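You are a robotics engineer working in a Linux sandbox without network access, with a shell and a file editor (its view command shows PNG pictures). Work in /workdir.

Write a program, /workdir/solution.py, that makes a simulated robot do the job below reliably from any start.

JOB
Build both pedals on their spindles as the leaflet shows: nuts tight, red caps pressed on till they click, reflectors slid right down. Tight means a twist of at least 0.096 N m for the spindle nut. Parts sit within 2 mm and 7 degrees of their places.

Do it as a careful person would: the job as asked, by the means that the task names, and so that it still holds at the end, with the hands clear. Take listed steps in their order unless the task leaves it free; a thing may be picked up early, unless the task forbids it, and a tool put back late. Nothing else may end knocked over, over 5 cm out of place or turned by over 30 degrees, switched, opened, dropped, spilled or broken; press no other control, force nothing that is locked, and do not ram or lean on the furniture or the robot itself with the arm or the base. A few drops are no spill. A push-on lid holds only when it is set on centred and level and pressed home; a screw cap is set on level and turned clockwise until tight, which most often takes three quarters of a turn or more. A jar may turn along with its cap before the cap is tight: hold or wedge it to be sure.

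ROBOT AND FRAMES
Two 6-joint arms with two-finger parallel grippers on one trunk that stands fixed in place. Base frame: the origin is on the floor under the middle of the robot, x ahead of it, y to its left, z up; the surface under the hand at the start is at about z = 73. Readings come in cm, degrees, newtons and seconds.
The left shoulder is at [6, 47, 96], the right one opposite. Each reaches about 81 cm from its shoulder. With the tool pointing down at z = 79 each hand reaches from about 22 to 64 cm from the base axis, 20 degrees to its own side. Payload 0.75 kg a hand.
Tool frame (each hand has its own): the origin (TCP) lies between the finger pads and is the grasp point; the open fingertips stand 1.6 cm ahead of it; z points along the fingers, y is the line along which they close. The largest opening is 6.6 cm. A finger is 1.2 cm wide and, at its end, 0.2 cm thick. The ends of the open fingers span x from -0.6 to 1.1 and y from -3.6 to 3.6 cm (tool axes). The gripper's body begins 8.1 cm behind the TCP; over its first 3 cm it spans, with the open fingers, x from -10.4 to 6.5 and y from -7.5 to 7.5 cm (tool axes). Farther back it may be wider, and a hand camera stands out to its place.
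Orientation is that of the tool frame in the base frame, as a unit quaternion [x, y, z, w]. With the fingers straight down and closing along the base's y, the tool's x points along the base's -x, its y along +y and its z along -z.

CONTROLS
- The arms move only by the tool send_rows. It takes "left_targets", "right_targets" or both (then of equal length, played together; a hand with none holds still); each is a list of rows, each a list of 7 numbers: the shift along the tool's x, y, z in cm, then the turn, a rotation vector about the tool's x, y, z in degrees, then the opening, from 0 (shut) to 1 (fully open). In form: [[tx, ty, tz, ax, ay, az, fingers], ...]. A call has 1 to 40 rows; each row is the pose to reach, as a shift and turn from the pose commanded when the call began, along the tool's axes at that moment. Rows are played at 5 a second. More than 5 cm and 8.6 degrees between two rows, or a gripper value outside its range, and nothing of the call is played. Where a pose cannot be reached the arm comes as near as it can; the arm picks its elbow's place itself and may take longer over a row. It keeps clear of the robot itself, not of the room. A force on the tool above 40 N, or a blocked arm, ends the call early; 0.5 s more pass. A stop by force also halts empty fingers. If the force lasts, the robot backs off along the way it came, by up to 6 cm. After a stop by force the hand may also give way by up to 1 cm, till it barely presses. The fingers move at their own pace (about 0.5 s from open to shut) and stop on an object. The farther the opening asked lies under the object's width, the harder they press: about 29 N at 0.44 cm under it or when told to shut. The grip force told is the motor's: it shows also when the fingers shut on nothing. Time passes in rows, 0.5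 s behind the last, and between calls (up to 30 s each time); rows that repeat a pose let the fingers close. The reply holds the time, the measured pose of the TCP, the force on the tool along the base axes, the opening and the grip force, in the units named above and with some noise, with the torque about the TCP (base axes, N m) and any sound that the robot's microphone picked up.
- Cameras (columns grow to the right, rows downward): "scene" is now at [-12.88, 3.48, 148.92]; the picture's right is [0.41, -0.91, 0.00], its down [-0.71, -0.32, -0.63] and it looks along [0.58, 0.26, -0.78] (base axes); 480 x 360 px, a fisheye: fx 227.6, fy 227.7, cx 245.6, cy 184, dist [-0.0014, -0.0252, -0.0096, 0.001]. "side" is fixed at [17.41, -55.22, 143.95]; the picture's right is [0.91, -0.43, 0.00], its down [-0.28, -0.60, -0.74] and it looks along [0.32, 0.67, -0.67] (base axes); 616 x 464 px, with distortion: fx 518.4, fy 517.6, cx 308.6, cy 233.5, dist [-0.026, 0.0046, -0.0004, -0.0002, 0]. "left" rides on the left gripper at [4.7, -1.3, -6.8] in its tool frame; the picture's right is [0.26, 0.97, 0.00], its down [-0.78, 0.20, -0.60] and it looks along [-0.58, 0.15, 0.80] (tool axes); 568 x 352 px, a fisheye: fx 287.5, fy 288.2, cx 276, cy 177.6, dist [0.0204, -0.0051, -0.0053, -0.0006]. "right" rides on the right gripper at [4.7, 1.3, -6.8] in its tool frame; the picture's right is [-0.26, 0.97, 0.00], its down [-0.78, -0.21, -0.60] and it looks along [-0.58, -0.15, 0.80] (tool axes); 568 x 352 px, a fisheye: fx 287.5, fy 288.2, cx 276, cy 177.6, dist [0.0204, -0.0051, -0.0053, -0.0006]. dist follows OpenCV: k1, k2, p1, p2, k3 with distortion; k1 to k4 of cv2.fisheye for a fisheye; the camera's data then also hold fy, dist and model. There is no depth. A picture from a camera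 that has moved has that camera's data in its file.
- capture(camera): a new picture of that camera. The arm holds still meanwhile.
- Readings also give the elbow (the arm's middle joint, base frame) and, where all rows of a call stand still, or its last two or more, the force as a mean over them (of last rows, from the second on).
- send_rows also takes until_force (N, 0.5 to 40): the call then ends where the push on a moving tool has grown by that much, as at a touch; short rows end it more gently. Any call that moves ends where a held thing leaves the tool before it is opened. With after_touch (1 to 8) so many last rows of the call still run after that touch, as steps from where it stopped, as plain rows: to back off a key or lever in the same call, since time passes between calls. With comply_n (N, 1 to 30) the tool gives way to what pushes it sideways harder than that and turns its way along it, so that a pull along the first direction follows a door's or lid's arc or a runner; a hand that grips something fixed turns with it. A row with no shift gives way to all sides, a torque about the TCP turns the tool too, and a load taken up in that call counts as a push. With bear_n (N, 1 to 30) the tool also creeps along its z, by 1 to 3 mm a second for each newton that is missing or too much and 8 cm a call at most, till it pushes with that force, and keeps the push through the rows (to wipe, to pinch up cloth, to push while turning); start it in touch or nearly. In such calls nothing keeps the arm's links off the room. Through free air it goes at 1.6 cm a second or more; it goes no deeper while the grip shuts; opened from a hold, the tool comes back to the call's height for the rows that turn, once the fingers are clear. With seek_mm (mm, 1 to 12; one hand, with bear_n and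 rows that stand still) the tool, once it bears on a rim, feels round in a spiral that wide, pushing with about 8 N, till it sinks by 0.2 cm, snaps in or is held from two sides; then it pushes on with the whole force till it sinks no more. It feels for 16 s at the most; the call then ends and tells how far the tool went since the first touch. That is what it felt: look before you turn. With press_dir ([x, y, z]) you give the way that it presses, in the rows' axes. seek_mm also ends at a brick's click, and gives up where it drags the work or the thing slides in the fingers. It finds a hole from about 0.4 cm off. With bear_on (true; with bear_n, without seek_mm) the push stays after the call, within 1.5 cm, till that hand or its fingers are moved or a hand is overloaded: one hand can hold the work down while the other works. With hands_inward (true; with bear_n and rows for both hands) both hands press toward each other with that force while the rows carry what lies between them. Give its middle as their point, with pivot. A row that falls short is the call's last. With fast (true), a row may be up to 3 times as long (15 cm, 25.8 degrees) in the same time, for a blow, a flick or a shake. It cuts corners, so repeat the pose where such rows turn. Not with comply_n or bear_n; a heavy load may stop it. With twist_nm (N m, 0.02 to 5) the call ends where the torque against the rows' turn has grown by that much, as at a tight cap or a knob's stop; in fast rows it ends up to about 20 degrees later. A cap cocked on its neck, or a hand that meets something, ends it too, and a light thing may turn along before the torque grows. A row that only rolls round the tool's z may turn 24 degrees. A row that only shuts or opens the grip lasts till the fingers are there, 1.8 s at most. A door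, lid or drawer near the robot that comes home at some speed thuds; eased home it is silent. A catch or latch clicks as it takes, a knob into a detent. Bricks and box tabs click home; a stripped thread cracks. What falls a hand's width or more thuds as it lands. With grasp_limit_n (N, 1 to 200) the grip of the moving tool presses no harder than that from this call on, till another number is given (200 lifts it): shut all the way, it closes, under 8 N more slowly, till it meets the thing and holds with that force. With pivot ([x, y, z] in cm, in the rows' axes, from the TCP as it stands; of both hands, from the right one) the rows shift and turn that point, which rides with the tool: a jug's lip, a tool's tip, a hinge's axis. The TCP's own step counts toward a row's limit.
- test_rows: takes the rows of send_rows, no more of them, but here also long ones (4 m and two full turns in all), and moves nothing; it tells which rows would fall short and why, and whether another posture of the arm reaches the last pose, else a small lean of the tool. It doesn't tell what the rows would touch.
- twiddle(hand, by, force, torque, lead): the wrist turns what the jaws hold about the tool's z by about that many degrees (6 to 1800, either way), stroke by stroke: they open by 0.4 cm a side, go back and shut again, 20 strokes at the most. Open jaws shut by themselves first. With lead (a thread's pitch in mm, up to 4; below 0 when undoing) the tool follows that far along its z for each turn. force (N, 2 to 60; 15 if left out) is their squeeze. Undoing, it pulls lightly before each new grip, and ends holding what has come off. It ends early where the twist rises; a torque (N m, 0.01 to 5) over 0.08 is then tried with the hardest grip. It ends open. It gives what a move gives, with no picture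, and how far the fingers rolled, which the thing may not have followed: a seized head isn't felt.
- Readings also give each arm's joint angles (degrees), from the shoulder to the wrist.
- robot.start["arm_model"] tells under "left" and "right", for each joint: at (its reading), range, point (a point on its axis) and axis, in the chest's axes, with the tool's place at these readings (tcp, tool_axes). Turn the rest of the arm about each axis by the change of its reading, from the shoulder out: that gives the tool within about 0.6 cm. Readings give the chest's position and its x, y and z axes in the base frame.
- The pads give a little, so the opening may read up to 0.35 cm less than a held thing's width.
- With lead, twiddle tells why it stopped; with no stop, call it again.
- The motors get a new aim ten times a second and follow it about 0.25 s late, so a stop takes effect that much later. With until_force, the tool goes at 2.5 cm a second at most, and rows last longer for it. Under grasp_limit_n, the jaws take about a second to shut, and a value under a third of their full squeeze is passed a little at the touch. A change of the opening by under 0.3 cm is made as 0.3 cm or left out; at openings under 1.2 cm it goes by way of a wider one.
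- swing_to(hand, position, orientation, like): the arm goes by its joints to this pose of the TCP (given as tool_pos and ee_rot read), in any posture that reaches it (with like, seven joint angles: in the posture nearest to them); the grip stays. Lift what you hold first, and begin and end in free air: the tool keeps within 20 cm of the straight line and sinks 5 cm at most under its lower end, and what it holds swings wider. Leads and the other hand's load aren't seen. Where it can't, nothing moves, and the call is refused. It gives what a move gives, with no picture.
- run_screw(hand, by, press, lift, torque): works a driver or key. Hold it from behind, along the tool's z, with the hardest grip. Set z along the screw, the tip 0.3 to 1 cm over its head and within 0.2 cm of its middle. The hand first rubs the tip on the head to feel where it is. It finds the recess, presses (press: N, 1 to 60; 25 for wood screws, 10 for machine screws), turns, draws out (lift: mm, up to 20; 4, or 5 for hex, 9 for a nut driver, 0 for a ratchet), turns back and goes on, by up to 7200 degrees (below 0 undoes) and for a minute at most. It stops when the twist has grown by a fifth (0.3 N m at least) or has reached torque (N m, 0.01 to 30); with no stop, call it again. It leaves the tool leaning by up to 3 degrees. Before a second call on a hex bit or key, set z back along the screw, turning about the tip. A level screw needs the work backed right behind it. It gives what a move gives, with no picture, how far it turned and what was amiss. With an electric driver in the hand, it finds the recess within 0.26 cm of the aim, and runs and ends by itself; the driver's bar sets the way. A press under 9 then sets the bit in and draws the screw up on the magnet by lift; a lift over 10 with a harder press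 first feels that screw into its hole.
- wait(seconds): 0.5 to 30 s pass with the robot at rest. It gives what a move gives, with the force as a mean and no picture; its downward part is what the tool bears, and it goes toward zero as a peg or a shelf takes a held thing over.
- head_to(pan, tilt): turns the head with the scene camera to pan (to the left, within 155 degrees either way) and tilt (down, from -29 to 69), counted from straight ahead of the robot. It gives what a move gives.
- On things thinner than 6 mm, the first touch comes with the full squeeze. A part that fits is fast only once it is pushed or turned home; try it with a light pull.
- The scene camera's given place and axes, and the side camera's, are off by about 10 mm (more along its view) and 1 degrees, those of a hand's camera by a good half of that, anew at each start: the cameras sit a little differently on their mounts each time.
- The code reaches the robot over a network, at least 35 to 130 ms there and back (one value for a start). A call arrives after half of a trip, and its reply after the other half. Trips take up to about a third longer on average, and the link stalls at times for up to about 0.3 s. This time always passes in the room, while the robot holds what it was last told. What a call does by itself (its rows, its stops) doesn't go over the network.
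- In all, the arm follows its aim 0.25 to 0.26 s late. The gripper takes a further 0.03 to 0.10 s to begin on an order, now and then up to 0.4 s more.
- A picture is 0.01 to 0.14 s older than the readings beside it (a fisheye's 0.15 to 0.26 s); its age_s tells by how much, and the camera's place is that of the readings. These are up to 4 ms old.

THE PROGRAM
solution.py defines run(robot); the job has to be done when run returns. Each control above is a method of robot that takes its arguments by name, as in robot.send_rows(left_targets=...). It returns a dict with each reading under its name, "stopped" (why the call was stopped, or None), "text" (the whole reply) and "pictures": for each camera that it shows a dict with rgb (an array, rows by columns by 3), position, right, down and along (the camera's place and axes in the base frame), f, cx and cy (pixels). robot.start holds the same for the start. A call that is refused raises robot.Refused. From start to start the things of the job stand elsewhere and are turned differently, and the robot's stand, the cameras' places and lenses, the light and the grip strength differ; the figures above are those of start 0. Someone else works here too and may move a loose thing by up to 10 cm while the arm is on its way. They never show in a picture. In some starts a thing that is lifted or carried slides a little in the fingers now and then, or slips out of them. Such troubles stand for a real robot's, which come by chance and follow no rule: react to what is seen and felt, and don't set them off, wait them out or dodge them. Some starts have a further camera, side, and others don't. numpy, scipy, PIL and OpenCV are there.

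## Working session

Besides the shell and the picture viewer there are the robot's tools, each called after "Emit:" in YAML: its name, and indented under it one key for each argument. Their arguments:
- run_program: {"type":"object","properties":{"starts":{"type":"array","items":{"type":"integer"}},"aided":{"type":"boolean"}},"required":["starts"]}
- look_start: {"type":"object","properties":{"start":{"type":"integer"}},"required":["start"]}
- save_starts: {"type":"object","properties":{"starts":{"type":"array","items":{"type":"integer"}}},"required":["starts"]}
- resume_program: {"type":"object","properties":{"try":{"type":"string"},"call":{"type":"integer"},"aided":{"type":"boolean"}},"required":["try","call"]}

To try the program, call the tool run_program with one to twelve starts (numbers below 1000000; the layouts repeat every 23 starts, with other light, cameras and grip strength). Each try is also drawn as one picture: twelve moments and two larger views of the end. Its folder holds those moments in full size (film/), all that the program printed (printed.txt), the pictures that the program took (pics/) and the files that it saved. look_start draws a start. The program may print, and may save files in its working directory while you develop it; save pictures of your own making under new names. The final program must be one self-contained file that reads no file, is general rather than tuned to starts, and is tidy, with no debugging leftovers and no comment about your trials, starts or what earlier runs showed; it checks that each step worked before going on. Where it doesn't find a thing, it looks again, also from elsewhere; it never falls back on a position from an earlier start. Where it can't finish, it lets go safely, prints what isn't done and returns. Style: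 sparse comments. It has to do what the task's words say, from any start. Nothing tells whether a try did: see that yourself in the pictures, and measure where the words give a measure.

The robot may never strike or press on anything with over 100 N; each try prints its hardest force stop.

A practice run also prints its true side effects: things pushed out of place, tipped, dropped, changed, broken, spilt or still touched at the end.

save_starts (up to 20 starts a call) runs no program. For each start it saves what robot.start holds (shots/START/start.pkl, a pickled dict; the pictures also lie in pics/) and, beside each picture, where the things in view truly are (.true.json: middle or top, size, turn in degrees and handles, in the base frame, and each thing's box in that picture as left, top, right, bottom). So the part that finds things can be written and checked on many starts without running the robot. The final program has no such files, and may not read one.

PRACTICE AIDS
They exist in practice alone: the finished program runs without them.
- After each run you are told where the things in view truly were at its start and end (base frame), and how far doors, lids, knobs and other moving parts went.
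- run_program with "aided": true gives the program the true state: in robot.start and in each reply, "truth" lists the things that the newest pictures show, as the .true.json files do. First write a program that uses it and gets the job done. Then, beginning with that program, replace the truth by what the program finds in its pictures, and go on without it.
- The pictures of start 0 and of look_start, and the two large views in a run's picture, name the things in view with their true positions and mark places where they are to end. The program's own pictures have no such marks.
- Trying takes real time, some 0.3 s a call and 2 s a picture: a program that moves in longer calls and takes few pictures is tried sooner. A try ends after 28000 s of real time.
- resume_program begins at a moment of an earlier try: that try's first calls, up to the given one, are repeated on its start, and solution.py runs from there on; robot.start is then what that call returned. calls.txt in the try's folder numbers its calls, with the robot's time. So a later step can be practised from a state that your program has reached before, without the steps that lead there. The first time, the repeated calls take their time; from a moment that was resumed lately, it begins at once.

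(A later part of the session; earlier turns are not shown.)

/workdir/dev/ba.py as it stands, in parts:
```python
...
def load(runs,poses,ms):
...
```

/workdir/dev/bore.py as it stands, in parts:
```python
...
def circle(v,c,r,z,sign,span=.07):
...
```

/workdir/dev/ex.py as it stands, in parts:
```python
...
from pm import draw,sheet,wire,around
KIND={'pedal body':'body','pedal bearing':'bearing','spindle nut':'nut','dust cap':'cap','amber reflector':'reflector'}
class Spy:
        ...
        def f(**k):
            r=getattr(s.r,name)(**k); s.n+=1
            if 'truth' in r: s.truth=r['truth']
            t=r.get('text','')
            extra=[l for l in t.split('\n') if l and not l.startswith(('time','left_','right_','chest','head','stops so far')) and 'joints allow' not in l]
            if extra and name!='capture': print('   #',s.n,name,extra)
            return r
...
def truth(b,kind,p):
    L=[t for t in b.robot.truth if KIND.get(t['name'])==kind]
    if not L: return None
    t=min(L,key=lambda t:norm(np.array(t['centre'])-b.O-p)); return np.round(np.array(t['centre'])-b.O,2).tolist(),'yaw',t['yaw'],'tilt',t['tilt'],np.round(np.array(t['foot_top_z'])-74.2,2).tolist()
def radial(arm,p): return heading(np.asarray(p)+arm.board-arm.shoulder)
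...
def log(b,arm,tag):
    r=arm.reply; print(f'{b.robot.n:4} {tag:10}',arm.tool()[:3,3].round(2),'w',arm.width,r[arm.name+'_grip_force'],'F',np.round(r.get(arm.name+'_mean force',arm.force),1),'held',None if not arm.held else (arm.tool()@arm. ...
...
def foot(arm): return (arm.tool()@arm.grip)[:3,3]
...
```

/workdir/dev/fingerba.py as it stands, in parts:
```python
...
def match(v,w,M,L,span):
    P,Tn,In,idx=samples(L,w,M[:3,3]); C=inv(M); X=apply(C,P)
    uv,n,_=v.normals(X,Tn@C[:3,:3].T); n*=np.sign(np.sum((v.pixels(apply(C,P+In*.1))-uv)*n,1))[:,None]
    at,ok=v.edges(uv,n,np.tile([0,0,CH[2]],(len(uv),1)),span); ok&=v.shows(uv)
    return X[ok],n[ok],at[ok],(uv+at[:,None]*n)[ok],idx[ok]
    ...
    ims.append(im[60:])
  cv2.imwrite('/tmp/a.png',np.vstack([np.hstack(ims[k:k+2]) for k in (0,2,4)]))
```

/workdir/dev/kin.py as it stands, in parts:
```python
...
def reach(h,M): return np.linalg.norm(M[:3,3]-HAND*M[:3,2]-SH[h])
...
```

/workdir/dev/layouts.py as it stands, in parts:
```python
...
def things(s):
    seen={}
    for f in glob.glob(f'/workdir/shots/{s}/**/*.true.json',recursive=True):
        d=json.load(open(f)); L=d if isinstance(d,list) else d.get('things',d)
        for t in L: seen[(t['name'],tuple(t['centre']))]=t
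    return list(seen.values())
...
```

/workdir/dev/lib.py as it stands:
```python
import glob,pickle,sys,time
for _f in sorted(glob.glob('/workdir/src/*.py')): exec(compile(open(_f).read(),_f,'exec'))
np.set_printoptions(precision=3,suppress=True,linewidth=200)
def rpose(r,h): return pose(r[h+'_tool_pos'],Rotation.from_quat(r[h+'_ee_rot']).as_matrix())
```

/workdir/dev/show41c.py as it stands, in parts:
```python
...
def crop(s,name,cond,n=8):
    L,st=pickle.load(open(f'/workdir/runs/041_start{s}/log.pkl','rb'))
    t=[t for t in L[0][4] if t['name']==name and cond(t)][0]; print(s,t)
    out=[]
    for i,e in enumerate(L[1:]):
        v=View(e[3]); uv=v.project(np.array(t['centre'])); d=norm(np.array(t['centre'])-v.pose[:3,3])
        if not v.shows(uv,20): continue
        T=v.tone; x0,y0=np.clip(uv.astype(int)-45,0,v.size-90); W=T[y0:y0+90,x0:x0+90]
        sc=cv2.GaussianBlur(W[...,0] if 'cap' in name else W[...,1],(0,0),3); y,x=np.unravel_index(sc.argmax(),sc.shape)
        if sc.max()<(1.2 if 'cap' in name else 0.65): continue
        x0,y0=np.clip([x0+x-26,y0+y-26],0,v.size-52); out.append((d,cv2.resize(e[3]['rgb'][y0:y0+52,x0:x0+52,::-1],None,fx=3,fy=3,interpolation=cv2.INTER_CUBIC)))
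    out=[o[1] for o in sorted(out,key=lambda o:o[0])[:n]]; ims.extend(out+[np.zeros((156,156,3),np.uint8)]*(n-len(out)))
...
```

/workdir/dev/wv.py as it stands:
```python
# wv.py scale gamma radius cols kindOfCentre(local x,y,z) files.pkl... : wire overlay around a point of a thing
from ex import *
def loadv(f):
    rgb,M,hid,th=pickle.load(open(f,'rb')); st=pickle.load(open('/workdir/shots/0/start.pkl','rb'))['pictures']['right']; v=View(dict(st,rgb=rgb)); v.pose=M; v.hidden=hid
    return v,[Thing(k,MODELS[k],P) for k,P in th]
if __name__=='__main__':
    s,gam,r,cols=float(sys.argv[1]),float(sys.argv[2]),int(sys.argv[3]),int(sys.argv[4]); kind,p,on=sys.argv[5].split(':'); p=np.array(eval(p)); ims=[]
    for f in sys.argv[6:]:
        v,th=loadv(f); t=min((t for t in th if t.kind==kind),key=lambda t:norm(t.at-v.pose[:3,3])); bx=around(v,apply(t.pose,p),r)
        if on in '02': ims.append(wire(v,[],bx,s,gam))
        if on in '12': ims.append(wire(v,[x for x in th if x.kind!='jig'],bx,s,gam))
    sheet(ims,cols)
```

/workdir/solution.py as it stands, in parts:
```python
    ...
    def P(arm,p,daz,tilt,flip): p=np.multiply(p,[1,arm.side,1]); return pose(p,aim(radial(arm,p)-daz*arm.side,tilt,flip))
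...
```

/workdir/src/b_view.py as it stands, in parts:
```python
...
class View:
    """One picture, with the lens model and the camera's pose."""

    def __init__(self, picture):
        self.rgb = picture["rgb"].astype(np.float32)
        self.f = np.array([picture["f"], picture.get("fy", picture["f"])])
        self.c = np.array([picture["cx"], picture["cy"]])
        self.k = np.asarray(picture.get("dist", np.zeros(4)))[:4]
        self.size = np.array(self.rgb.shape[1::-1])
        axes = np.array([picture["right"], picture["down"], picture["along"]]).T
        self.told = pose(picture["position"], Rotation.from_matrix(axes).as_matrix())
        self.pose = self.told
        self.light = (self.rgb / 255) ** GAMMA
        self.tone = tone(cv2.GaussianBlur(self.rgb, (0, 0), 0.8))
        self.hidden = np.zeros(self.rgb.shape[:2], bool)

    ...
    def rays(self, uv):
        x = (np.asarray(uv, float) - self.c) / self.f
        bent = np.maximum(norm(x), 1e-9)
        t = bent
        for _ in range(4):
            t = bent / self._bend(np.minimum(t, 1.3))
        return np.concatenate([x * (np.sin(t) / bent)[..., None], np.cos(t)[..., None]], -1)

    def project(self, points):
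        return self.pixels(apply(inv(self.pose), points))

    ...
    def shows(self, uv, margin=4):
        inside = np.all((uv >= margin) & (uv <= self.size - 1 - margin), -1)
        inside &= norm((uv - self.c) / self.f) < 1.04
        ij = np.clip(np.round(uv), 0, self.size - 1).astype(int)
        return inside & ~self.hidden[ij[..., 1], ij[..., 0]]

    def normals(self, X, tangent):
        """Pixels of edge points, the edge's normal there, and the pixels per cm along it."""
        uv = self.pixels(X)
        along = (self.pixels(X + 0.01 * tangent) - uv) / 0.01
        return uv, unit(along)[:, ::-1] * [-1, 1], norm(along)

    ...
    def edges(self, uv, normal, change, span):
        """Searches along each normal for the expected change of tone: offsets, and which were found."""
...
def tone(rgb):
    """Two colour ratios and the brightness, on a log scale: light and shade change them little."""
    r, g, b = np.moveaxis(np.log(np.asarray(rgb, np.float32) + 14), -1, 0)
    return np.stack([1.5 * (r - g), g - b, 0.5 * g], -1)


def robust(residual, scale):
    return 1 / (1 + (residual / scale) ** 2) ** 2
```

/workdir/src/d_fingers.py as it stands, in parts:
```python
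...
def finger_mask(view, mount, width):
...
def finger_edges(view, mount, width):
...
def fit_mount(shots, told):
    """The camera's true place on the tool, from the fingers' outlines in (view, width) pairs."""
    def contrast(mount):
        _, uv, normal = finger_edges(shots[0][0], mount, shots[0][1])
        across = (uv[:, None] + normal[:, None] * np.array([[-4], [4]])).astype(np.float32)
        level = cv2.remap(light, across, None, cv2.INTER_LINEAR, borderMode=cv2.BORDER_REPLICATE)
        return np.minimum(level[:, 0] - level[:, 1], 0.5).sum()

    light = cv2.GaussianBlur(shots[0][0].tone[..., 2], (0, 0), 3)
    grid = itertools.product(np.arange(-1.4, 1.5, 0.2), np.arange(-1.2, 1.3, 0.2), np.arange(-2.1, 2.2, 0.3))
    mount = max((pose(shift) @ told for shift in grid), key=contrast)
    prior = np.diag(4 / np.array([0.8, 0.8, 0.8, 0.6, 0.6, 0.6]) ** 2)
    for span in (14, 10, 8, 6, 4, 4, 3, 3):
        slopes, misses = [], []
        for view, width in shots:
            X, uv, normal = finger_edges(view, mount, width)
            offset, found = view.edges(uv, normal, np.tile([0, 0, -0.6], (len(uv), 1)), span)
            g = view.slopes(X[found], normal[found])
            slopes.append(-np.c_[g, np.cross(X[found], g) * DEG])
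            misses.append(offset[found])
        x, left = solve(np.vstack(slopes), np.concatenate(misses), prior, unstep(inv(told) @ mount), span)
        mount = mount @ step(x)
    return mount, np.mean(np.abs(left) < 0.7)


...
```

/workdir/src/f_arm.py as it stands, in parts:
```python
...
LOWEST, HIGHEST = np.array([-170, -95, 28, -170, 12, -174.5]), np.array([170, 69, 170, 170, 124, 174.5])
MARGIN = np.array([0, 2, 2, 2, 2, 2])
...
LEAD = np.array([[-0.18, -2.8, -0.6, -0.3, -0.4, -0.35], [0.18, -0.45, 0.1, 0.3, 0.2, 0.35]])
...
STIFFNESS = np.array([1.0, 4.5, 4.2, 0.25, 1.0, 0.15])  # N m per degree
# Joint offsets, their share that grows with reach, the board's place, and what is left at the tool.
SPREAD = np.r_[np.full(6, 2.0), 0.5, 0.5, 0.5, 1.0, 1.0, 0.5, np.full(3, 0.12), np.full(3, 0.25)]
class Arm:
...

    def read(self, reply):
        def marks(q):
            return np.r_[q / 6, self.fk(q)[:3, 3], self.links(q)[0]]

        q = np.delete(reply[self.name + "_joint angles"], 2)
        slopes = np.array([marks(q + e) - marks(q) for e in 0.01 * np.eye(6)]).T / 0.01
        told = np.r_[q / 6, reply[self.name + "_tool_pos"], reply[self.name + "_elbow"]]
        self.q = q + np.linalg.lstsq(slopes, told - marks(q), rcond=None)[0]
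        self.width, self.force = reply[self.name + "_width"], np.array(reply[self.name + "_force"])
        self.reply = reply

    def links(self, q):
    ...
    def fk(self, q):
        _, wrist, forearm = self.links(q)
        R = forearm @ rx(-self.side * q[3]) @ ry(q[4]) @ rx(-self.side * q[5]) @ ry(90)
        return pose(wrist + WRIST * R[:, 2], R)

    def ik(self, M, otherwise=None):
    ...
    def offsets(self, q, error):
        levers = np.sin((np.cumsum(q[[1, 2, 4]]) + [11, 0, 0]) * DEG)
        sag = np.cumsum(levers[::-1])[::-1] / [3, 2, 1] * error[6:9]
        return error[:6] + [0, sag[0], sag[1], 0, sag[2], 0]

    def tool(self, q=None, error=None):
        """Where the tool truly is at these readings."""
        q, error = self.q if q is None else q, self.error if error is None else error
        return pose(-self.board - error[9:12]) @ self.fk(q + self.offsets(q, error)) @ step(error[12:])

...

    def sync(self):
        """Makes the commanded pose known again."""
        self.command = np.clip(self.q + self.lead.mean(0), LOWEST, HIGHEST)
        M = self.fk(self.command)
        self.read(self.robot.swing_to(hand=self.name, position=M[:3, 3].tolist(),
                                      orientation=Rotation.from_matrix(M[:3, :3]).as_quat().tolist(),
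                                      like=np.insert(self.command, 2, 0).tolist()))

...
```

```bash
cd /workdir; mkdir -p old && cp -r src old/src_v1 && cp dev/ex.py dev/pm.py old/
cat > src/a_geom.py <<'E'
"""Builds a pair of pedals on their spindles: bodies, bearings, nuts, caps, reflectors.

The spindles stand too far out for a hand that points straight down, so both arms draw the
holder nearer first and push it back at the end. The arms' readings are too coarse for the fits:
each picture is matched against models of the parts, and one filter keeps the parts' poses
together with the errors of the arms and cameras.

Lengths are in cm, angles in degrees, poses 4x4 matrices in the base frame.
"""
import itertools

import cv2
import numpy as np
from scipy import linalg, ndimage
from scipy.spatial.transform import Rotation

DEG = np.pi / 180
EX, EY, EZ = np.eye(3)
TABLE = 73.0


class Failed(Exception):
    """A step could not be done."""


def rx(a):
    c, s = np.cos(a * DEG), np.sin(a * DEG)
    return np.array([[1, 0, 0], [0, c, -s], [0, s, c]])


def ry(a):
    c, s = np.cos(a * DEG), np.sin(a * DEG)
    return np.array([[c, 0, s], [0, 1, 0], [-s, 0, c]])


def rz(a):
    c, s = np.cos(a * DEG), np.sin(a * DEG)
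    return np.array([[c, -s, 0], [s, c, 0], [0, 0, 1]])


def rot(vector):
    return cv2.Rodrigues(np.asarray(vector, float) * DEG)[0]


def rotvec(R):
    sine = np.array([R[2, 1] - R[1, 2], R[0, 2] - R[2, 0], R[1, 0] - R[0, 1]]) / 2
    cosine, size = (R[0, 0] + R[1, 1] + R[2, 2] - 1) / 2, np.sqrt(sine @ sine) + 1e-15
    if cosine < -0.99:
        return Rotation.from_matrix(R).as_rotvec() / DEG
    return sine * (np.arctan2(size, cosine) / size / DEG)


def pose(p=(0, 0, 0), R=None):
    M = np.eye(4)
    M[:3, 3] = p
    if R is not None:
        M[:3, :3] = R
    return M


def inv(M):
    return pose(-M[:3, :3].T @ M[:3, 3], M[:3, :3].T)


def up(M, height):
    return pose((0, 0, height)) @ M


def apply(M, points):
    return np.asarray(points, float) @ M[:3, :3].T + M[:3, 3]


def step(x):
    """The pose for a shift x[:3] and a rotation vector x[3:]."""
    return pose(x[:3], rot(x[3:]))


def unstep(M):
    return np.concatenate([M[:3, 3], rotvec(M[:3, :3])])


def carried(M):
    """Maps a small step of a frame to the step of another that rides on it at M."""
    A, (x, y, z) = np.zeros((6, 6)), M[:3, 3]
    A[:3, :3] = A[3:, 3:] = M[:3, :3].T
    A[:3, 3:] = M[:3, :3].T @ [[0, z, -y], [-z, 0, x], [y, -x, 0]] * DEG
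    return A


def norm(v):
    return np.sqrt(np.einsum("...i,...i", v, v))


def unit(v):
    return v / np.maximum(norm(v), 1e-12)[..., None]


def wrap(a, period=360):
    return (a + period / 2) % period - period / 2


def heading(v):
    return np.arctan2(v[1], v[0]) / DEG


def angle(a, b):
    return np.arccos(min(max(unit(a) @ unit(b), -1), 1)) / DEG


def swing(a, b):
    """The shortest rotation that takes direction a to direction b."""
    axis = np.cross(a, b)
    if norm(axis) < 1e-9:
        axis = np.cross(a, EY if abs(a[1]) < 0.9 else EX)
    return rot(unit(axis) * angle(a, b))


def aim(azimuth, tilt, flip):
    """Tool axes with level jaws, tilted from straight down; flip puts the camera on top."""
    return rz(azimuth) @ ry(180 - tilt) @ rz(180 if flip else 0)


E
python - <<'E'
s=open('/workdir/src/b_view.py').read()
s=s.replace('''    def __init__(self, picture):
        self.rgb = picture["rgb"].astype(np.float32)
''','''    def __init__(self, picture, camera=None):
        self.rgb, self.camera = picture["rgb"].astype(np.float32), camera
''')
open('/workdir/src/b_view.py','w').write(s)
E
cat > src/c_shapes.py <<'E'
COLOURS = {
    "table": (160, 160, 145), "wood": (222, 175, 112), "green": (85, 122, 103), "paper": (238, 230, 212),
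    "peg": (135, 95, 52), "black": (40, 38, 36), "steel": (140, 133, 122), "blue": (72, 92, 150),
    "brass": (190, 138, 42), "red": (165, 28, 26), "amber": (205, 100, 16), "slate": (48, 52, 40),
    "rim": (130, 95, 50), "shine": (205, 200, 195), "none": (0, 0, 0),
}
STUFF = {name: i for i, name in enumerate(COLOURS)}
TONES = tone(list(COLOURS.values()))


class Shape:
    """A box or an upright cylinder. Its top may look different, also in rings: (radius, stuff)."""

    def __init__(self, centre, half, is_round, stuff, top=None, rings=()):
        self.centre, self.half, self.round = np.array(centre, float), np.array(half, float), is_round
        self.stuff, self.top, self.rings = STUFF[stuff], STUFF[top or stuff], rings
        self.traced = self.top != STUFF["none"]

    def outline(self):
        """Points on the edges in units of the half sizes, their tangents and their spacing."""
        parts = []
        if self.round:
            circles = [(1, 1), (1, -1)] + [(r / self.half[0], 1) for r, _ in self.rings]
            for r, z in circles:
                n = int(12 + 50 * r * self.half[0])
                a = np.arange(n) * 2 * np.pi / n
                parts.append(np.c_[r * np.cos(a), r * np.sin(a), np.full(n, z), -np.sin(a), np.cos(a), 0 * a,
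                                   np.full(n, 2 * np.pi * r * self.half[0] / n)])
            return np.vstack(parts)
        for axis, s1, s2 in itertools.product(range(3), (-1, 1), (-1, 1)):
            n = int(min(2 * self.half[axis] / 0.12, 12 + 2 * self.half[axis] / 0.5)) + 1
            row = np.zeros((n, 7))
            row[:, axis] = (np.arange(n) + 0.5) / n * 2 - 1
            row[:, (axis + 1) % 3], row[:, (axis + 2) % 3] = s1, s2
            row[:, 3 + axis], row[:, 6] = 1, 2 * self.half[axis] / n
            parts.append(row)
        return np.vstack(parts)

    def flanks(self, eye):
        """The two lines along which a cylinder's side is seen edge-on."""
        d = eye[:2] - self.centre[:2]
        if not self.round or norm(d) <= self.half[0] * 1.05:
            return np.zeros((0, 7))
        n = int(2 * self.half[2] / 0.12) + 1
        a = np.repeat(heading(d) * DEG + np.arccos(self.half[0] / norm(d)) * np.array([-1, 1]), n)
        z = np.tile((np.arange(n) + 0.5) / n * 2 - 1, 2)
        return np.c_[np.cos(a), np.sin(a), z, 0 * a, 0 * a, 1 + 0 * a, 0 * a + 2 * self.half[2] / n]

    def hit(self, eye, rays):
        """Distance along each ray to this shape (inf for a miss) and the stuff met there."""
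        o = eye - self.centre
        t1, t2 = (-self.half - o)[:, None] / rays, (self.half - o)[:, None] / rays
        near, far = np.minimum(t1, t2), np.maximum(t1, t2)
        if self.round:
            a = rays[0] ** 2 + rays[1] ** 2
            b = (o[:2] @ rays[:2]) / a
            root = b * b - (o[:2] @ o[:2] - self.half[0] ** 2) / a
            width = np.where(root > 0, np.sqrt(np.abs(root)), -np.inf)
            near[:2], far[:2] = -b - width, -b + width
        t = near.max(0)
        stuff = np.full(len(t), self.stuff)
        if o[2] > self.half[2]:
            on_top = near[2] == t
            stuff[on_top] = self.top
            for r, name in self.rings:
                stuff[on_top & (np.hypot(*(o[:2, None] + near[2] * rays[:2])) < r)] = STUFF[name]
        return np.where((t < far.min(0)) & (t > 0), t, np.inf), stuff


def box(xs, ys, zs, stuff, **looks):
    spans = np.array([xs, ys, zs], float)
    return Shape(spans.mean(1), np.abs(spans[:, 1] - spans[:, 0]) / 2, False, stuff, **looks)


def cylinder(x, y, radius, zs, stuff, **looks):
    return Shape((x, y, np.mean(zs)), (radius, radius, (zs[1] - zs[0]) / 2), True, stuff, **looks)


class Model:
    def __init__(self, shapes):
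        self.shapes = shapes
        self.outlines = [s.outline() if s.traced else np.zeros((0, 7)) for s in shapes]
        self.centres = np.array([s.centre for s in shapes])
        self.halves = np.array([s.half for s in shapes])
        self.rounds = np.array([s.round for s in shapes])
        self.low, self.high = (self.centres - self.halves).min(0), (self.centres + self.halves).max(0)
        self.middle, self.radius = (self.low + self.high) / 2, norm(self.high - self.low) / 2
        points = np.vstack([s.centre + s.half * s.outline()[:, :3] for s in shapes])
        self.points = points[np.unique(np.round(points / 0.6), axis=0, return_index=True)[1]]

    def edge_points(self, eye):
        rows = [np.vstack([o, s.flanks(eye)]) if s.traced else o for s, o in zip(self.shapes, self.outlines)]
        owner = np.repeat(np.arange(len(rows)), [len(r) for r in rows])
        rows = np.vstack(rows)
        return self.centres[owner] + rows[:, :3] * self.halves[owner], rows[:, 3:6], rows[:, 6]

    def distance(self, points):
        q = np.abs(points[:, None] - self.centres)
        q[:, self.rounds, :2] = norm(q[:, self.rounds, :2])[..., None] * [1, 0] - [0, 9]
        q -= self.halves
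        return np.min(norm(np.maximum(q, 0)) + np.minimum(q.max(-1), 0), 1)


class Thing:
    """Something with a pose, given in the frame of the thing or arm that it rides on."""

    def __init__(self, kind, state, parent=None):
        self.kind, self.model, self.state, self.parent = kind, MODELS.get(kind), state, parent
        self.slot, self.seen = None, 0

    @property
    def pose(self):
        return self.parent.pose @ self.state if self.parent else self.state

    @property
    def at(self):
        return self.pose[:3, 3]

    @property
    def axis(self):
        return self.pose[:3, 2]

    @property
    def middle(self):
        return apply(self.pose, self.model.middle)

    def correct(self, state, change):
        self.state = state @ step(change)

    def slopes(self):
        return np.eye(6)


def cast(things, eye, rays):
    """Distance to the first thing on each ray, its stuff and its index; the table lies behind all."""
    depth, stuff, which = np.full(len(rays), 300.0), np.zeros(len(rays), int), np.full(len(rays), -1)
    for i, thing in enumerate(things):
        M, model = thing.pose, thing.model
        o, d = (eye - M[:3, 3]) @ M[:3, :3], M[:3, :3].T @ rays.T + 1e-12
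        to = model.centres - o
        close = (to @ d) ** 2 > (np.sum(to * to, 1) - np.sum(model.halves ** 2, 1))[:, None]
        for k in np.flatnonzero(close.any(1)):
            rows = np.flatnonzero(close[k])
            t, s = model.shapes[k].hit(o, d[:, rows])
            first = t < depth[rows]
            rows = rows[first]
            depth[rows], stuff[rows], which[rows] = t[first], s[first], i
    return depth, stuff, which


class Match:
    """The edge points of a thing that part two stuffs in a view, and where the view shows them."""

    def __init__(self, view, thing, things):
        self.view, self.thing = view, thing
        eye, M = view.pose[:3, 3], inv(view.pose) @ thing.pose
        points, tangents, spacing = thing.model.edge_points(apply(inv(thing.pose), eye))
        X = apply(M, points)
        uv, normal, scale = view.normals(X, tangents @ M[:3, :3].T)
        gap = 1.5 + min(thing.model.radius, 10) / 2.5
        count = np.floor(np.cumsum(np.minimum(spacing * scale / gap, 1)))
        keep = np.flatnonzero((np.diff(count, prepend=0) > 0) & view.shows(uv) & (scale * norm(X) > 60))
        probes = uv[keep] + np.array([-2.2, -0.15, 0.15, 2.2])[:, None, None] * normal[keep]
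        depth, stuff, _ = cast(things, eye, view.rays(probes.reshape(-1, 2)) @ view.pose[:3, :3].T)
        depth, stuff, far = depth.reshape(4, -1), stuff.reshape(4, -1), norm(X[keep])
        good = (stuff[1] != stuff[2]) & (stuff[0] == stuff[1]) & (stuff[2] == stuff[3])
        good &= np.all(stuff != STUFF["none"], 0) & (np.abs(depth[1:3].min(0) - far) < 0.1 + 0.012 * far)
        self.points, self.tangents = points[keep[good]], tangents[keep[good]]
        self.change = (TONES[stuff[2]] - TONES[stuff[1]])[good]

    def search(self, span):
        """Finds how far each edge lies off, and how that changes with the thing's pose."""
        M = inv(self.view.pose) @ self.thing.pose
        X = apply(M, self.points)
        uv, normal, _ = self.view.normals(X, self.tangents @ M[:3, :3].T)
        offset, self.found = self.view.edges(uv, normal, self.change, span)
        g = self.view.slopes(X[self.found], normal[self.found]) @ M[:3, :3]
        self.misses, self.slopes = offset[self.found], np.c_[g, np.cross(self.points[self.found], g) * DEG]

    def support(self):
        return np.sum(np.abs(self.misses) < 1.2) / len(self.points)


def solve(J, misses, weights, cover, offset, span):
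    """Robust least squares: the new offset from the prior's middle, and the information gained."""
    x = offset
    for scale in np.geomspace(2 * span, max(1.2, span / 3), 5):
        weighted = J.T * (weights * robust(misses - J @ (x - offset), scale) / max(0.7, span / 6) ** 2)
        information = weighted @ J
        x = np.linalg.solve(np.eye(len(x)) + cover @ information, cover @ (weighted @ misses + information @ offset))
    return x, information


E
python - <<'E'
s=open('/workdir/src/d_fingers.py').read()
i=s.index('    prior = np.diag(4 /')
s=s[:i]+'''    cover = np.diag(np.array([0.8, 0.8, 0.8, 0.6, 0.6, 0.6]) ** 2)
    for span in (14, 10, 8, 6, 4, 4, 3, 3):
        slopes, misses = [], []
        for view, width in shots:
            X, uv, normal = finger_edges(view, mount, width)
            offset, found = view.edges(uv, normal, np.tile([0, 0, -0.6], (len(uv), 1)), span)
            g = view.slopes(X[found], normal[found])
            slopes.append(-np.c_[g, np.cross(X[found], g) * DEG])
            misses.append(offset[found])
        misses = np.concatenate(misses)
        x, information = solve(np.vstack(slopes), misses, 0.12, cover, unstep(inv(told) @ mount), span)
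        mount = told @ step(x)
    return mount, np.linalg.inv(np.linalg.inv(cover) + information), np.mean(np.abs(misses) < 0.8)


'''
open('/workdir/src/d_fingers.py','w').write(s)
E
cat > src/e_parts.py <<'E'
# The board's frame lies on its top, under the middle of the holder; a part's frame lies in its foot.
BOARD = box((-17.5, 13.5), (-40, 40), (-1.2, 0), "rim", top="wood")
PLATE = box((-4.51, 4.51), (-10.46, 10.46), (0, 1.4), "slate", top="green")
SPINDLE_Y, TIP, SLOT_X = 6.2, 10.8, 3.9
SEAT = {"body": 2.6, "bearing": 9.2, "nut": 9.8, "cap": 9.0, "reflector": 3.25}
STANDS = {"bearing": [(-3, 16.5, 0.8)], "reflector": [(-4, 24.5, 0), (-4, 30, 0)]}


def board_model():
    shapes = [BOARD, box((-16.98, -15.31), (-4.5, 4.5), (0, 0.02), "paper")]
    for s in (1, -1):
        shapes += [cylinder(7.55, s * 21.54, 0.55, (0, 2.1), "peg"), cylinder(-3, s * 16.5, 0.71, (0, 0.8), "peg")]
        shapes += [box((-5.31, -2.69), (s * y - 0.885, s * y + 0.885), (0, 1.37), "peg") for y in (24.5, 30)]
    return Model(shapes)


def holder_model():
    shapes = [PLATE]
    for s in (1, -1):
        shapes += [cylinder(0, s * SPINDLE_Y, 0.895, (1.4, SEAT["body"]), "steel"),
                   cylinder(0, s * SPINDLE_Y, 0.55, (SEAT["body"], 5), "none"),
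                   cylinder(0, s * SPINDLE_Y, 0.44, (5, 9.7), "none"),
                   cylinder(0, s * SPINDLE_Y, 0.385, (9.7, TIP), "steel")]
    return Model(shapes)


def body_model():
    shapes = [cylinder(0, 0, 1.25, (0, 6.45), "black"), cylinder(0, 0, 1.11, (6.45, 7), "black")]
    for s in (1, -1):
        shapes += [box((s, s * 3.23), (-0.75, 0.75), zs, "black") for zs in ((5.4, 6.1), (0.32, 1.1))]
        shapes += [box((s * 3.23, s * 3.6), (-1.1, 1.1), (0.3, 6.1), "black"),
                   box((s * 3.6, s * 4.34), (-1.1, 1.1), (0.3, 0.6), "black")]
        for t in (1, -1):
            shapes += [box((s * 3.6, s * 4.34), (t * 0.75, t * 1.1), (0.3, 6.1), "black"),
                       box((s * 4.2, s * 4.34), (t * 0.55, t * 0.75), (0.3, 6.1), "black"),
                       box((s * 3.5, s * 4.1), (t * 1.1, t * 1.24), (0.6, 5.8), "none")]
    return Model(shapes)


MODELS = {
    "board": board_model(),
    "leaflet": Model([box((x, 34), (-24, 24), (-1.2, z), "none") for x, z in ((15, 0.5), (19, 9), (24, 26))]),
    "holder": holder_model(),
    "body": body_model(),
    "bearing": Model([cylinder(0, 0, 0.92, (0, 0.6), "none", top="shine",
                               rings=((0.83, "blue"), (0.58, "shine"), (0.42, "none")))]),
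    "nut": Model([cylinder(0, 0, 0.88, (0, 0.85), "brass", rings=((0.45, "none"),))]),
    "cap": Model([cylinder(0, 0, 1.3, (0, 2.02), "red")]),
    "reflector": Model([box((-0.265, 0.265), (-0.665, 0.665), (0, 5.6), "amber")]),
}


E
python - <<'E'
s=open('/workdir/src/f_arm.py').read()
a=s.index('# Joint offsets, their share'); b=s.index('    def read(self, reply)')
s=s[:a]+'''# Joint offsets, their share that grows with reach, the shoulder's place, and what is left at the tool.
ARM_SPREAD = np.r_[np.full(6, 2.0), 0.5, 0.5, 0.5, 0.3, 0.3, 0.3, np.full(3, 0.08), np.full(3, 0.2)]


class Arm:
    """One arm: kinematics, the error of its readings, and moves that allow for the joints' friction."""

    def __init__(self, robot, name):
        self.robot, self.name, self.side = robot, name, 1 if name == "left" else -1
        self.shoulder = np.round(np.add(robot.start["arm_model"][name]["point"][1], robot.start["chest position"]), 1)
        self.state, self.parent, self.slot = np.zeros(len(ARM_SPREAD)), None, None
        self.read(robot.start)
        self.lens = inv(self.fk(self.q)) @ View(robot.start["pictures"][name]).told
        self.camera, self.seen_at = Thing("camera", self.lens, self), self.q
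        self.lead, self.command, self.opening = LEAD, None, self.width
        self.held = None

'''+s[b:]
s=s.replace('''        self.reply = reply
''','''        self.reply, self.pose = reply, self.tool(self.q)
''')
a=s.index('    def tool(self, q=None'); b=s.index('    def sync(self)')
s=s[:a]+'''    def tool(self, q, error=None):
        """Where the tool truly is at these readings."""
        error = self.state if error is None else error
        return pose(error[9:12]) @ self.fk(q + self.offsets(q, error)) @ step(error[12:])

    def joints(self, M, margin=1.0):
        """The readings at which the tool truly is at M, or None out of reach."""
        q = self.ik(pose(-self.state[9:12]) @ M @ step(-self.state[12:]))
        if q is not None:
            q = q - self.offsets(q - self.state[:6], self.state)
            if np.all(q >= LOWEST + margin * MARGIN) and np.all(q <= HIGHEST - margin * MARGIN):
                return q

    def correct(self, state, change):
        self.state = state + change
        self.pose = self.tool(self.q)

    def slopes(self):
        here = inv(self.pose)
        return np.array([unstep(here @ self.tool(self.q, self.state + e))
                         for e in 1e-3 * np.eye(len(ARM_SPREAD))]).T / 1e-3

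'''+s[b:]
open('/workdir/src/f_arm.py','w').write(s)
E
rm src/h_plan.py
cat > src/g_filter.py <<'E'
class Filter:
    """One Kalman filter over the arms' errors, the cameras' mounts and the poses of all things."""

    def __init__(self):
        self.nodes, self.cover = [], np.zeros((0, 0))

    def add(self, node, spread):
        node.slot = slice(len(self.cover), len(self.cover) + len(spread))
        self.nodes.append(node)
        self.cover = linalg.block_diag(self.cover, np.diag(np.square(spread)))
        return node

    def slopes(self, node):
        """How the node's pose changes, in its own axes, with the whole state."""
        J = np.zeros((6, len(self.cover)))
        if node:
            J[:, node.slot] = node.slopes()
        return J + carried(node.state) @ self.slopes(node.parent) if node and node.parent else J

    def replace(self, thing, rows):
        F = np.eye(len(self.cover))
        F[thing.slot] = rows
        self.cover = F @ self.cover @ F.T

    def hand_over(self, thing, parent):
        """The thing stays where it is, but rides on another parent from now on."""
        rows = self.slopes(thing)
        thing.state, thing.parent = inv(parent.pose) @ thing.pose if parent else thing.pose, parent
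        self.replace(thing, rows - carried(thing.state) @ self.slopes(parent))

    def place(self, thing, parent, state, spread):
        """Forgets where the thing was and puts it at a new pose on this parent."""
        thing.state, thing.parent = state, parent
        self.replace(thing, 0)
        self.loosen(thing, spread)

    def loosen(self, thing, spread, frame=None):
        """Adds doubt along and about the axes of a frame, by default the base's axes at the thing."""
        A = carried(inv(pose(thing.at) if frame is None else frame) @ thing.pose)
        self.cover[thing.slot, thing.slot] += A @ np.diag(np.square(spread)) @ A.T

    def fade(self, arm):
        """What was learnt about the error at the tool fades as the arm moves on."""
        keep, spread = np.ones(len(self.cover)), np.zeros(len(self.cover))
        keep[arm.slot][12:], spread[arm.slot] = 0.97 * np.exp(-norm(arm.q - arm.seen_at) / 60), ARM_SPREAD
        self.cover = self.cover * np.outer(keep, keep) + np.diag((1 - keep ** 2) * spread ** 2)
        arm.correct(arm.state * keep[arm.slot], 0)
        arm.seen_at = arm.q

    def move(self, states, x):
        for node, state in zip(self.nodes, states):
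            node.correct(state, x[node.slot])

    def learn(self, rows, misses, noise):
        gain = self.cover @ rows.T @ np.linalg.inv(rows @ self.cover @ rows.T + np.diag(np.square(noise)))
        self.move([node.state for node in self.nodes], gain @ misses)
        self.cover -= gain @ rows @ self.cover

    def in_view(self, view, things):
        """For each thing, how its pose in the camera changes with the whole state."""
        camera = self.slopes(view.camera)
        return [self.slopes(thing) - carried(inv(view.pose) @ thing.pose) @ camera for thing in things]

    def doubt(self, match, rows):
        """By how many pixels the edges of a match may be off."""
        match.search(2)
        points = match.points[::max(len(match.points) // 8, 1)]
        M = inv(match.view.pose) @ match.thing.pose
        steps = np.array([carried(pose(p))[:3] for p in points])
        spread = np.sqrt(np.einsum("nij,jk,nik->n", steps, rows @ self.cover @ rows.T, steps))
        return np.mean(spread / norm(apply(M, points))) * match.view.f[0] * 0.7

    def fit(self, view, things, scene, start=None):
        """Fits the state to the edges of these things. Returns the matches; only good ones count."""
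        states = [node.state for node in self.nodes]
        x = np.zeros(len(self.cover)) if start is None else start
        matches, spans, moved = [], None, np.inf
        for turn in itertools.count():
            self.move(states, x) if x.any() else None
            view.pose = view.camera.pose
            if moved > 2.5:
                matches = [m for m in (Match(view, thing, scene) for thing in things) if len(m.points) >= 6]
                rows, moved = self.in_view(view, [m.thing for m in matches]), 0
            if not matches:
                x = 0 * x
                break
            if spans is None:
                doubt = np.average([self.doubt(*pair) for pair in zip(matches, rows)],
                                   weights=[len(m.points) for m in matches])
                spans = [span for span in (45, 30, 20, 13, 8, 5) if span < 3.5 * doubt] + [4, 3, 3]
            last = turn == len(spans) - 1
            for m in matches:
                m.search(spans[turn])
            used = [(m, A) for m, A in zip(matches, rows) if not last or m.support() > GOOD]
            J = np.vstack([m.slopes @ A for m, A in used] + [np.zeros((0, len(x)))])
            misses = np.concatenate([m.misses for m, _ in used] + [[]])
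            weights = np.concatenate([np.full(len(m.misses), min(1, (10 + 0.06 * len(m.points)) / len(m.points)))
                                      for m, _ in used] + [[]])
            before = x
            x, information = solve(J, misses, weights, self.cover, x, spans[turn])
            if last:
                self.cover = np.linalg.solve(np.eye(len(x)) + self.cover @ information, self.cover)
                self.cover = (self.cover + self.cover.T) / 2
                break
            moved += np.abs(J @ (x - before)).max(initial=0)
        self.move(states, x)
        view.pose = view.camera.pose
        return matches


GOOD = 0.42


E
rm src/g_bench.py; sed -n 1,12p src/f_arm.py
```

```text
UPPER_ARM, FOREARM, WRIST = np.array([5.955, 0, 30]), 30.0, 19.97
LOWEST, HIGHEST = np.array([-170, -95, 28, -170, 12, -174.5]), np.array([170, 69, 170, 170, 124, 174.5])
MARGIN = np.array([0, 2, 2, 2, 2, 2])
OPENING = 6.6
# How far a command leads a joint that moves backward, and one that moves forward.
LEAD = np.array([[-0.18, -2.8, -0.6, -0.3, -0.4, -0.35], [0.18, -0.45, 0.1, 0.3, 0.2, 0.35]])
LEAD_LIMITS = LEAD - [0.1, 1.0, 0.4, 0.2, 0.3, 0.2], LEAD + [0.1, 0.8, 0.4, 0.2, 0.3, 0.2]
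STIFFNESS = np.array([1.0, 4.5, 4.2, 0.25, 1.0, 0.15])  # N m per degree
# Joint offsets, their share that grows with reach, the shoulder's place, and what is left at the tool.
ARM_SPREAD = np.r_[np.full(6, 2.0), 0.5, 0.5, 0.5, 0.3, 0.3, 0.3, np.full(3, 0.08), np.full(3, 0.2)]
```

```bash
cd /workdir/dev; mkdir -p ../old/dev; mv t?.py tri*.py bore.py fingerba.py ba.py ba.pkl ck_*.pkl ex.py wv.py ../old/dev/; cat > pm.py <<'E'
from lib import *
KIND={'pedal body':'body','pedal bearing':'bearing','spindle nut':'nut','dust cap':'cap','amber reflector':'reflector'}
HT={'body':7,'bearing':.6,'nut':.9,'cap':2.2,'reflector':5.6}
S41=(0,2,4,5,7,9,12,14,17,18,20,22)
def load41(s): return pickle.load(open(f'/workdir/runs/041_start{s}/log.pkl','rb'))
class Stub:
    def __init__(s,start): s.start=start
def tpose(t):
    k=KIND[t['name']]; R=rz(t['yaw']) if t['tilt']<3 else rx(180) if t['tilt']>170 else ry(-t['tilt'])
    M=pose(np.array(t['centre'])-R[:,2]*HT[k]/2,R)
    if t['tilt']<3: M[2,3]=t['foot_top_z'][0]
    return M
def draw(v,ms,s=1):
    im=v.rgb[...,::-1].astype(np.uint8).copy(); im[cv2.morphologyEx(v.hidden.astype(np.uint8),cv2.MORPH_GRADIENT,np.ones((2,2)))>0]=(255,0,255)
    im=cv2.resize(im,None,fx=s,fy=s,interpolation=cv2.INTER_CUBIC)
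    for m in ms:
        uv=v.project(apply(m.thing.pose,m.points)); e=np.full(len(uv),9.); e[m.found]=np.abs(m.misses)
        for p,a in zip(uv,e): cv2.circle(im,(int((p[0]+.5)*s),int((p[1]+.5)*s)),1,(0,255,0) if a<1.2 else (255,0,0) if a>8 else (0,0,255),-1)
    return im
def sheet(ims,cols,fn='/tmp/a.png'):
    H=max(i.shape[0] for i in ims);W=max(i.shape[1] for i in ims); M=np.zeros(((len(ims)+cols-1)//cols*H,cols*W,3),np.uint8)
    for k,i in enumerate(ims): M[k//cols*H:k//cols*H+i.shape[0],k%cols*W:k%cols*W+i.shape[1]]=i
    cv2.imwrite(fn,M)
def wire(v,things,box_,s,gam=.7):
    x0,y0,x1,y1=box_; im=(255*(v.rgb[y0:y1,x0:x1,::-1]/255.)**gam).astype(np.uint8); im=cv2.resize(im,None,fx=s,fy=s,interpolation=cv2.INTER_CUBIC)
    for t in things:
        eye=v.pose[:3,3]; P=apply(t.pose,t.model.edge_points(apply(inv(t.pose),eye))[0])
        if not len(P): continue
        d,_,_=cast(things,eye,unit(P-eye))
        for p in (v.project(P[d>norm(P-eye)-.1])+.5-[x0,y0])*s:
            if 0<=p[0]<im.shape[1] and 0<=p[1]<im.shape[0]: cv2.circle(im,(int(p[0]),int(p[1])),1,(255,255,0),-1)
    return im
def around(v,P,r):
    u=v.project(np.array(P,float)).astype(int); u=np.clip(u,r,v.size-r); return (u[0]-r,u[1]-r,u[0]+r,u[1]+r)
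E
cat > e1.py <<'E'
from pm import *
def run(s,verbose=False):
    L,st=load41(s); tr=L[0][4]; F=Filter(); arms={n:Arm(Stub(st),n) for n in('left','right')}
    y0=np.mean([t['centre'][1] for t in tr if t['name']=='pedal bearing'])
    board=F.add(Thing('board',pose((58.5,y0,74.2))),[.01,.01,.001,.001,.001,.01]); T=[board,F.add(Thing('holder',np.eye(4),board),[.1,.1,.01,.01,.01,.5])]
    for t in tr:
        if t['name'] in KIND: T.append(F.add(Thing(KIND[t['name']],inv(board.pose)@tpose(t),board),[.04,.04,.02]+[.1 if t['tilt'] in(0,180) else 5]*2+[.5]))
    scene=T+[Thing('leaflet',board.pose)]; out=[]
    for n,a in arms.items():
        F.add(a,ARM_SPREAD); F.add(a.camera,np.zeros(6)); E=[e for e in L if e[0]==n]
        a.camera.state,C,sup=fit_mount([(View(e[3]),e[2][n+'_width']) for e in (E[1],E[0])],a.lens); F.cover[a.camera.slot,a.camera.slot]=C; m0=a.camera.state
        if verbose: print(n,'mount',unstep(inv(a.lens)@m0),np.sqrt(np.diag(C)),sup)
        for i,e in enumerate(E[1:]):
            t0=time.time(); a.read(e[2]); v=View(e[3],a.camera); a.q=a.ik(v.told@inv(a.lens),a.q); F.fade(a); v.hidden=finger_mask(v,a.camera.state,a.width); before=a.pose
            A=F.slopes(a); sd=np.sqrt(np.diag(A@F.cover@A.T))
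            ms=F.fit(v,T,scene); sup=sum(m.support()*len(m.points) for m in ms)/sum(len(m.points) for m in ms)
            if verbose: print(i,'%.2fs'%(time.time()-t0),'%.2f'%sup,unstep(inv(before)@a.pose).round(2),sd.round(2),' '.join('%s%d'%(m.thing.kind[:3],m.support()*10) for m in ms))
            out.append((n,L.index(e) if False else [k for k,x in enumerate(L) if x is e][0],v.pose,a.camera.state,m0,a.q,sup))
        if verbose: print(a.state.round(2),unstep(inv(m0)@a.camera.state))
    return out,[(t.kind,t.pose) for t in scene]
if __name__=='__main__':
    run(int(sys.argv[1]),True)
E
export OMP_NUM_THREADS=1; python e1.py 20
```

```text
left mount [ 0.372  0.105  0.164 -0.024  0.529 -0.42 ] [0.038 0.035 0.027 0.248 0.24  0.115] 0.9955947136563876
0 0.09s 0.96 [-0.13  0.14  0.05  0.29 -0.41  1.67] [1.7  1.69 1.77 2.39 3.08 3.02] boa9 hol10 nut9 cap9 nut7
1 0.07s 0.93 [ 0.05 -0.02  0.07  0.17 -0.13 -0.15] [0.23 0.22 0.15 0.56 0.45 0.46] boa9 hol8 bod8 bod9 ref9 ref10 nut10 cap10
2 0.06s 0.92 [ 0.01 -0.02  0.01 -0.02  0.02  0.02] [0.13 0.09 0.1  0.23 0.25 0.23] boa9 hol8 bod9 bod10 ref9 ref8 nut9 cap10 cap8
3 0.03s 0.93 [-0.1  -0.01 -0.01 -0.13 -0.1   0.03] [0.1  0.11 0.09 0.23 0.25 0.22] boa9 nut9 cap10 nut5 cap10
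4 0.04s 0.85 [ 0.03  0.03 -0.01 -0.03  0.15  0.02] [0.12 0.1  0.11 0.28 0.26 0.25] boa8 hol7 bod7 ref10 ref10 nut6 cap10 cap9
5 0.05s 0.82 [-0.12  0.07 -0.01 -0.05  0.04 -0.13] [0.11 0.1  0.11 0.28 0.29 0.27] boa7 hol8 bod8 ref8 nut9 cap10
6 0.07s 0.86 [-0.07  0.1  -0.04 -0.06 -0.1   0.  ] [0.1  0.11 0.13 0.25 0.24 0.26] boa9 hol7 bod6 bea10 ref8 ref9 nut7 cap10
7 0.05s 0.85 [-0.13  0.1   0.01 -0.09  0.13  0.05] [0.1  0.1  0.1  0.24 0.24 0.26] boa9 hol6 bod10 nut9 cap10
8 0.04s 0.96 [ 0.02  0.05 -0.04 -0.09  0.11  0.06] [0.09 0.09 0.1  0.22 0.23 0.26] boa9 ref10 cap10 nut7 cap8
9 0.05s 0.92 [-0.08  0.01 -0.04  0.03  0.01 -0.02] [0.09 0.09 0.1  0.23 0.22 0.26] boa10 hol8 bod6 ref10 ref8 nut9 cap10
10 0.05s 0.87 [ 0.01 -0.06  0.03  0.08  0.25 -0.01] [0.1  0.1  0.1  0.26 0.23 0.27] boa9 hol8 bod7 ref8 cap10 nut10 cap8
11 0.07s 0.93 [-0.01  0.03  0.07  0.13 -0.06  0.04] [0.1  0.1  0.1  0.24 0.23 0.26] boa9 hol9 bod9 bod10 ref8 ref8 nut7 cap10
12 0.04s 0.80 [-0.01  0.06 -0.05 -0.04 -0.14  0.  ] [0.08 0.08 0.08 0.19 0.19 0.22] boa9 hol7 bea5 ref5 nut9 cap10
13 0.06s 0.83 [-0.19  0.08 -0.   -0.1  -0.15 -0.29] [0.09 0.09 0.09 0.21 0.22 0.25] boa9 hol7 bod9 bea2 ref8 ref9
[ 0.16 -0.2   0.09 -0.51  0.31 -1.09 -0.04  0.11 -0.19  0.11 -0.03 -0.08 -0.16  0.07 -0.   -0.1  -0.13 -0.26] [ 0.001 -0.004  0.02  -0.005  0.008  0.046]
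right mount [-0.369 -0.13   0.196 -0.491 -0.54  -0.393] [0.039 0.035 0.027 0.248 0.247 0.116] 0.9826839826839827
0 0.09s 0.91 [ 0.14 -0.26 -0.04 -1.32  0.1  -3.4 ] [1.71 1.69 1.76 2.35 3.1  3.03] boa9 ref8 nut5 cap9
1 0.10s 0.87 [-0.19  0.16  0.04 -0.2  -0.37  0.1 ] [0.21 0.23 0.15 0.55 0.45 0.46] boa9 hol8 bod6 bod9 ref8 ref8 nut6 cap8
2 0.07s 0.87 [-0.13 -0.02  0.07  0.07 -0.07 -0.29] [0.12 0.09 0.09 0.24 0.24 0.24] boa9 hol8 bod9 ref8 ref8 bod8 nut6 cap10 nut5 cap7
3 0.04s 0.81 [-0.04 -0.08  0.08  0.03 -0.06  0.21] [0.1  0.11 0.09 0.23 0.25 0.23] boa9 nut5 cap10 nut0 cap9
4 0.04s 0.88 [-0.06 -0.06 -0.03  0.01 -0.01  0.06] [0.11 0.1  0.11 0.27 0.26 0.25] boa8 hol8 ref10 cap10 cap9
5 0.06s 0.84 [-0.13  0.07  0.02  0.16 -0.06  0.07] [0.11 0.1  0.11 0.28 0.29 0.28] boa7 hol9 bod9 ref10 ref6 cap10
6 0.09s 0.87 [-0.15  0.06  0.02 -0.01 -0.13 -0.01] [0.1  0.12 0.12 0.25 0.24 0.26] boa9 hol8 ref9 ref10 bod7 nut5 cap10 nut7
7 0.07s 0.87 [-0.18  0.04 -0.1   0.12 -0.04 -0.11] [0.1  0.1  0.1  0.24 0.24 0.26] boa9 hol6 bod9 ref8 cap10
8 0.04s 0.94 [-0.05  0.05  0.06  0.22  0.03  0.11] [0.1  0.09 0.1  0.23 0.23 0.26] boa9 ref9 nut5 nut7 cap10
9 0.04s 0.86 [-0.07  0.06  0.03 -0.1   0.07  0.03] [0.09 0.09 0.1  0.23 0.22 0.26] boa9 bod6 ref5 nut6 cap10
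10 0.05s 0.93 [ 0.04  0.05  0.03  0.03  0.03 -0.16] [0.11 0.1  0.1  0.25 0.23 0.26] boa9 hol8 nut8 cap10
11 0.07s 0.88 [-0.03  0.03  0.06 -0.11  0.06 -0.04] [0.1  0.1  0.1  0.24 0.23 0.27] boa9 hol8 bod9 ref8 ref10 bod7 cap7
12 0.05s 0.88 [-0.05 -0.06 -0.02  0.05 -0.12 -0.  ] [0.08 0.08 0.08 0.19 0.19 0.22] boa8 hol7 bea8 ref10 ref9 nut7 cap10 nut10 cap10
13 0.06s 0.83 [-0.11 -0.01 -0.01  0.08 -0.1  -0.05] [0.09 0.09 0.09 0.21 0.22 0.25] boa8 hol7 bod9 bea1 ref9 ref9
[ 0.24 -0.14 -0.06 -1.14 -0.85 -2.48  0.1  -0.03  0.01 -0.48  0.21 -0.1  -0.1  -0.01 -0.    0.07 -0.09 -0.04] [ 0.002 -0.02   0.02  -0.125  0.015  0.041]
```

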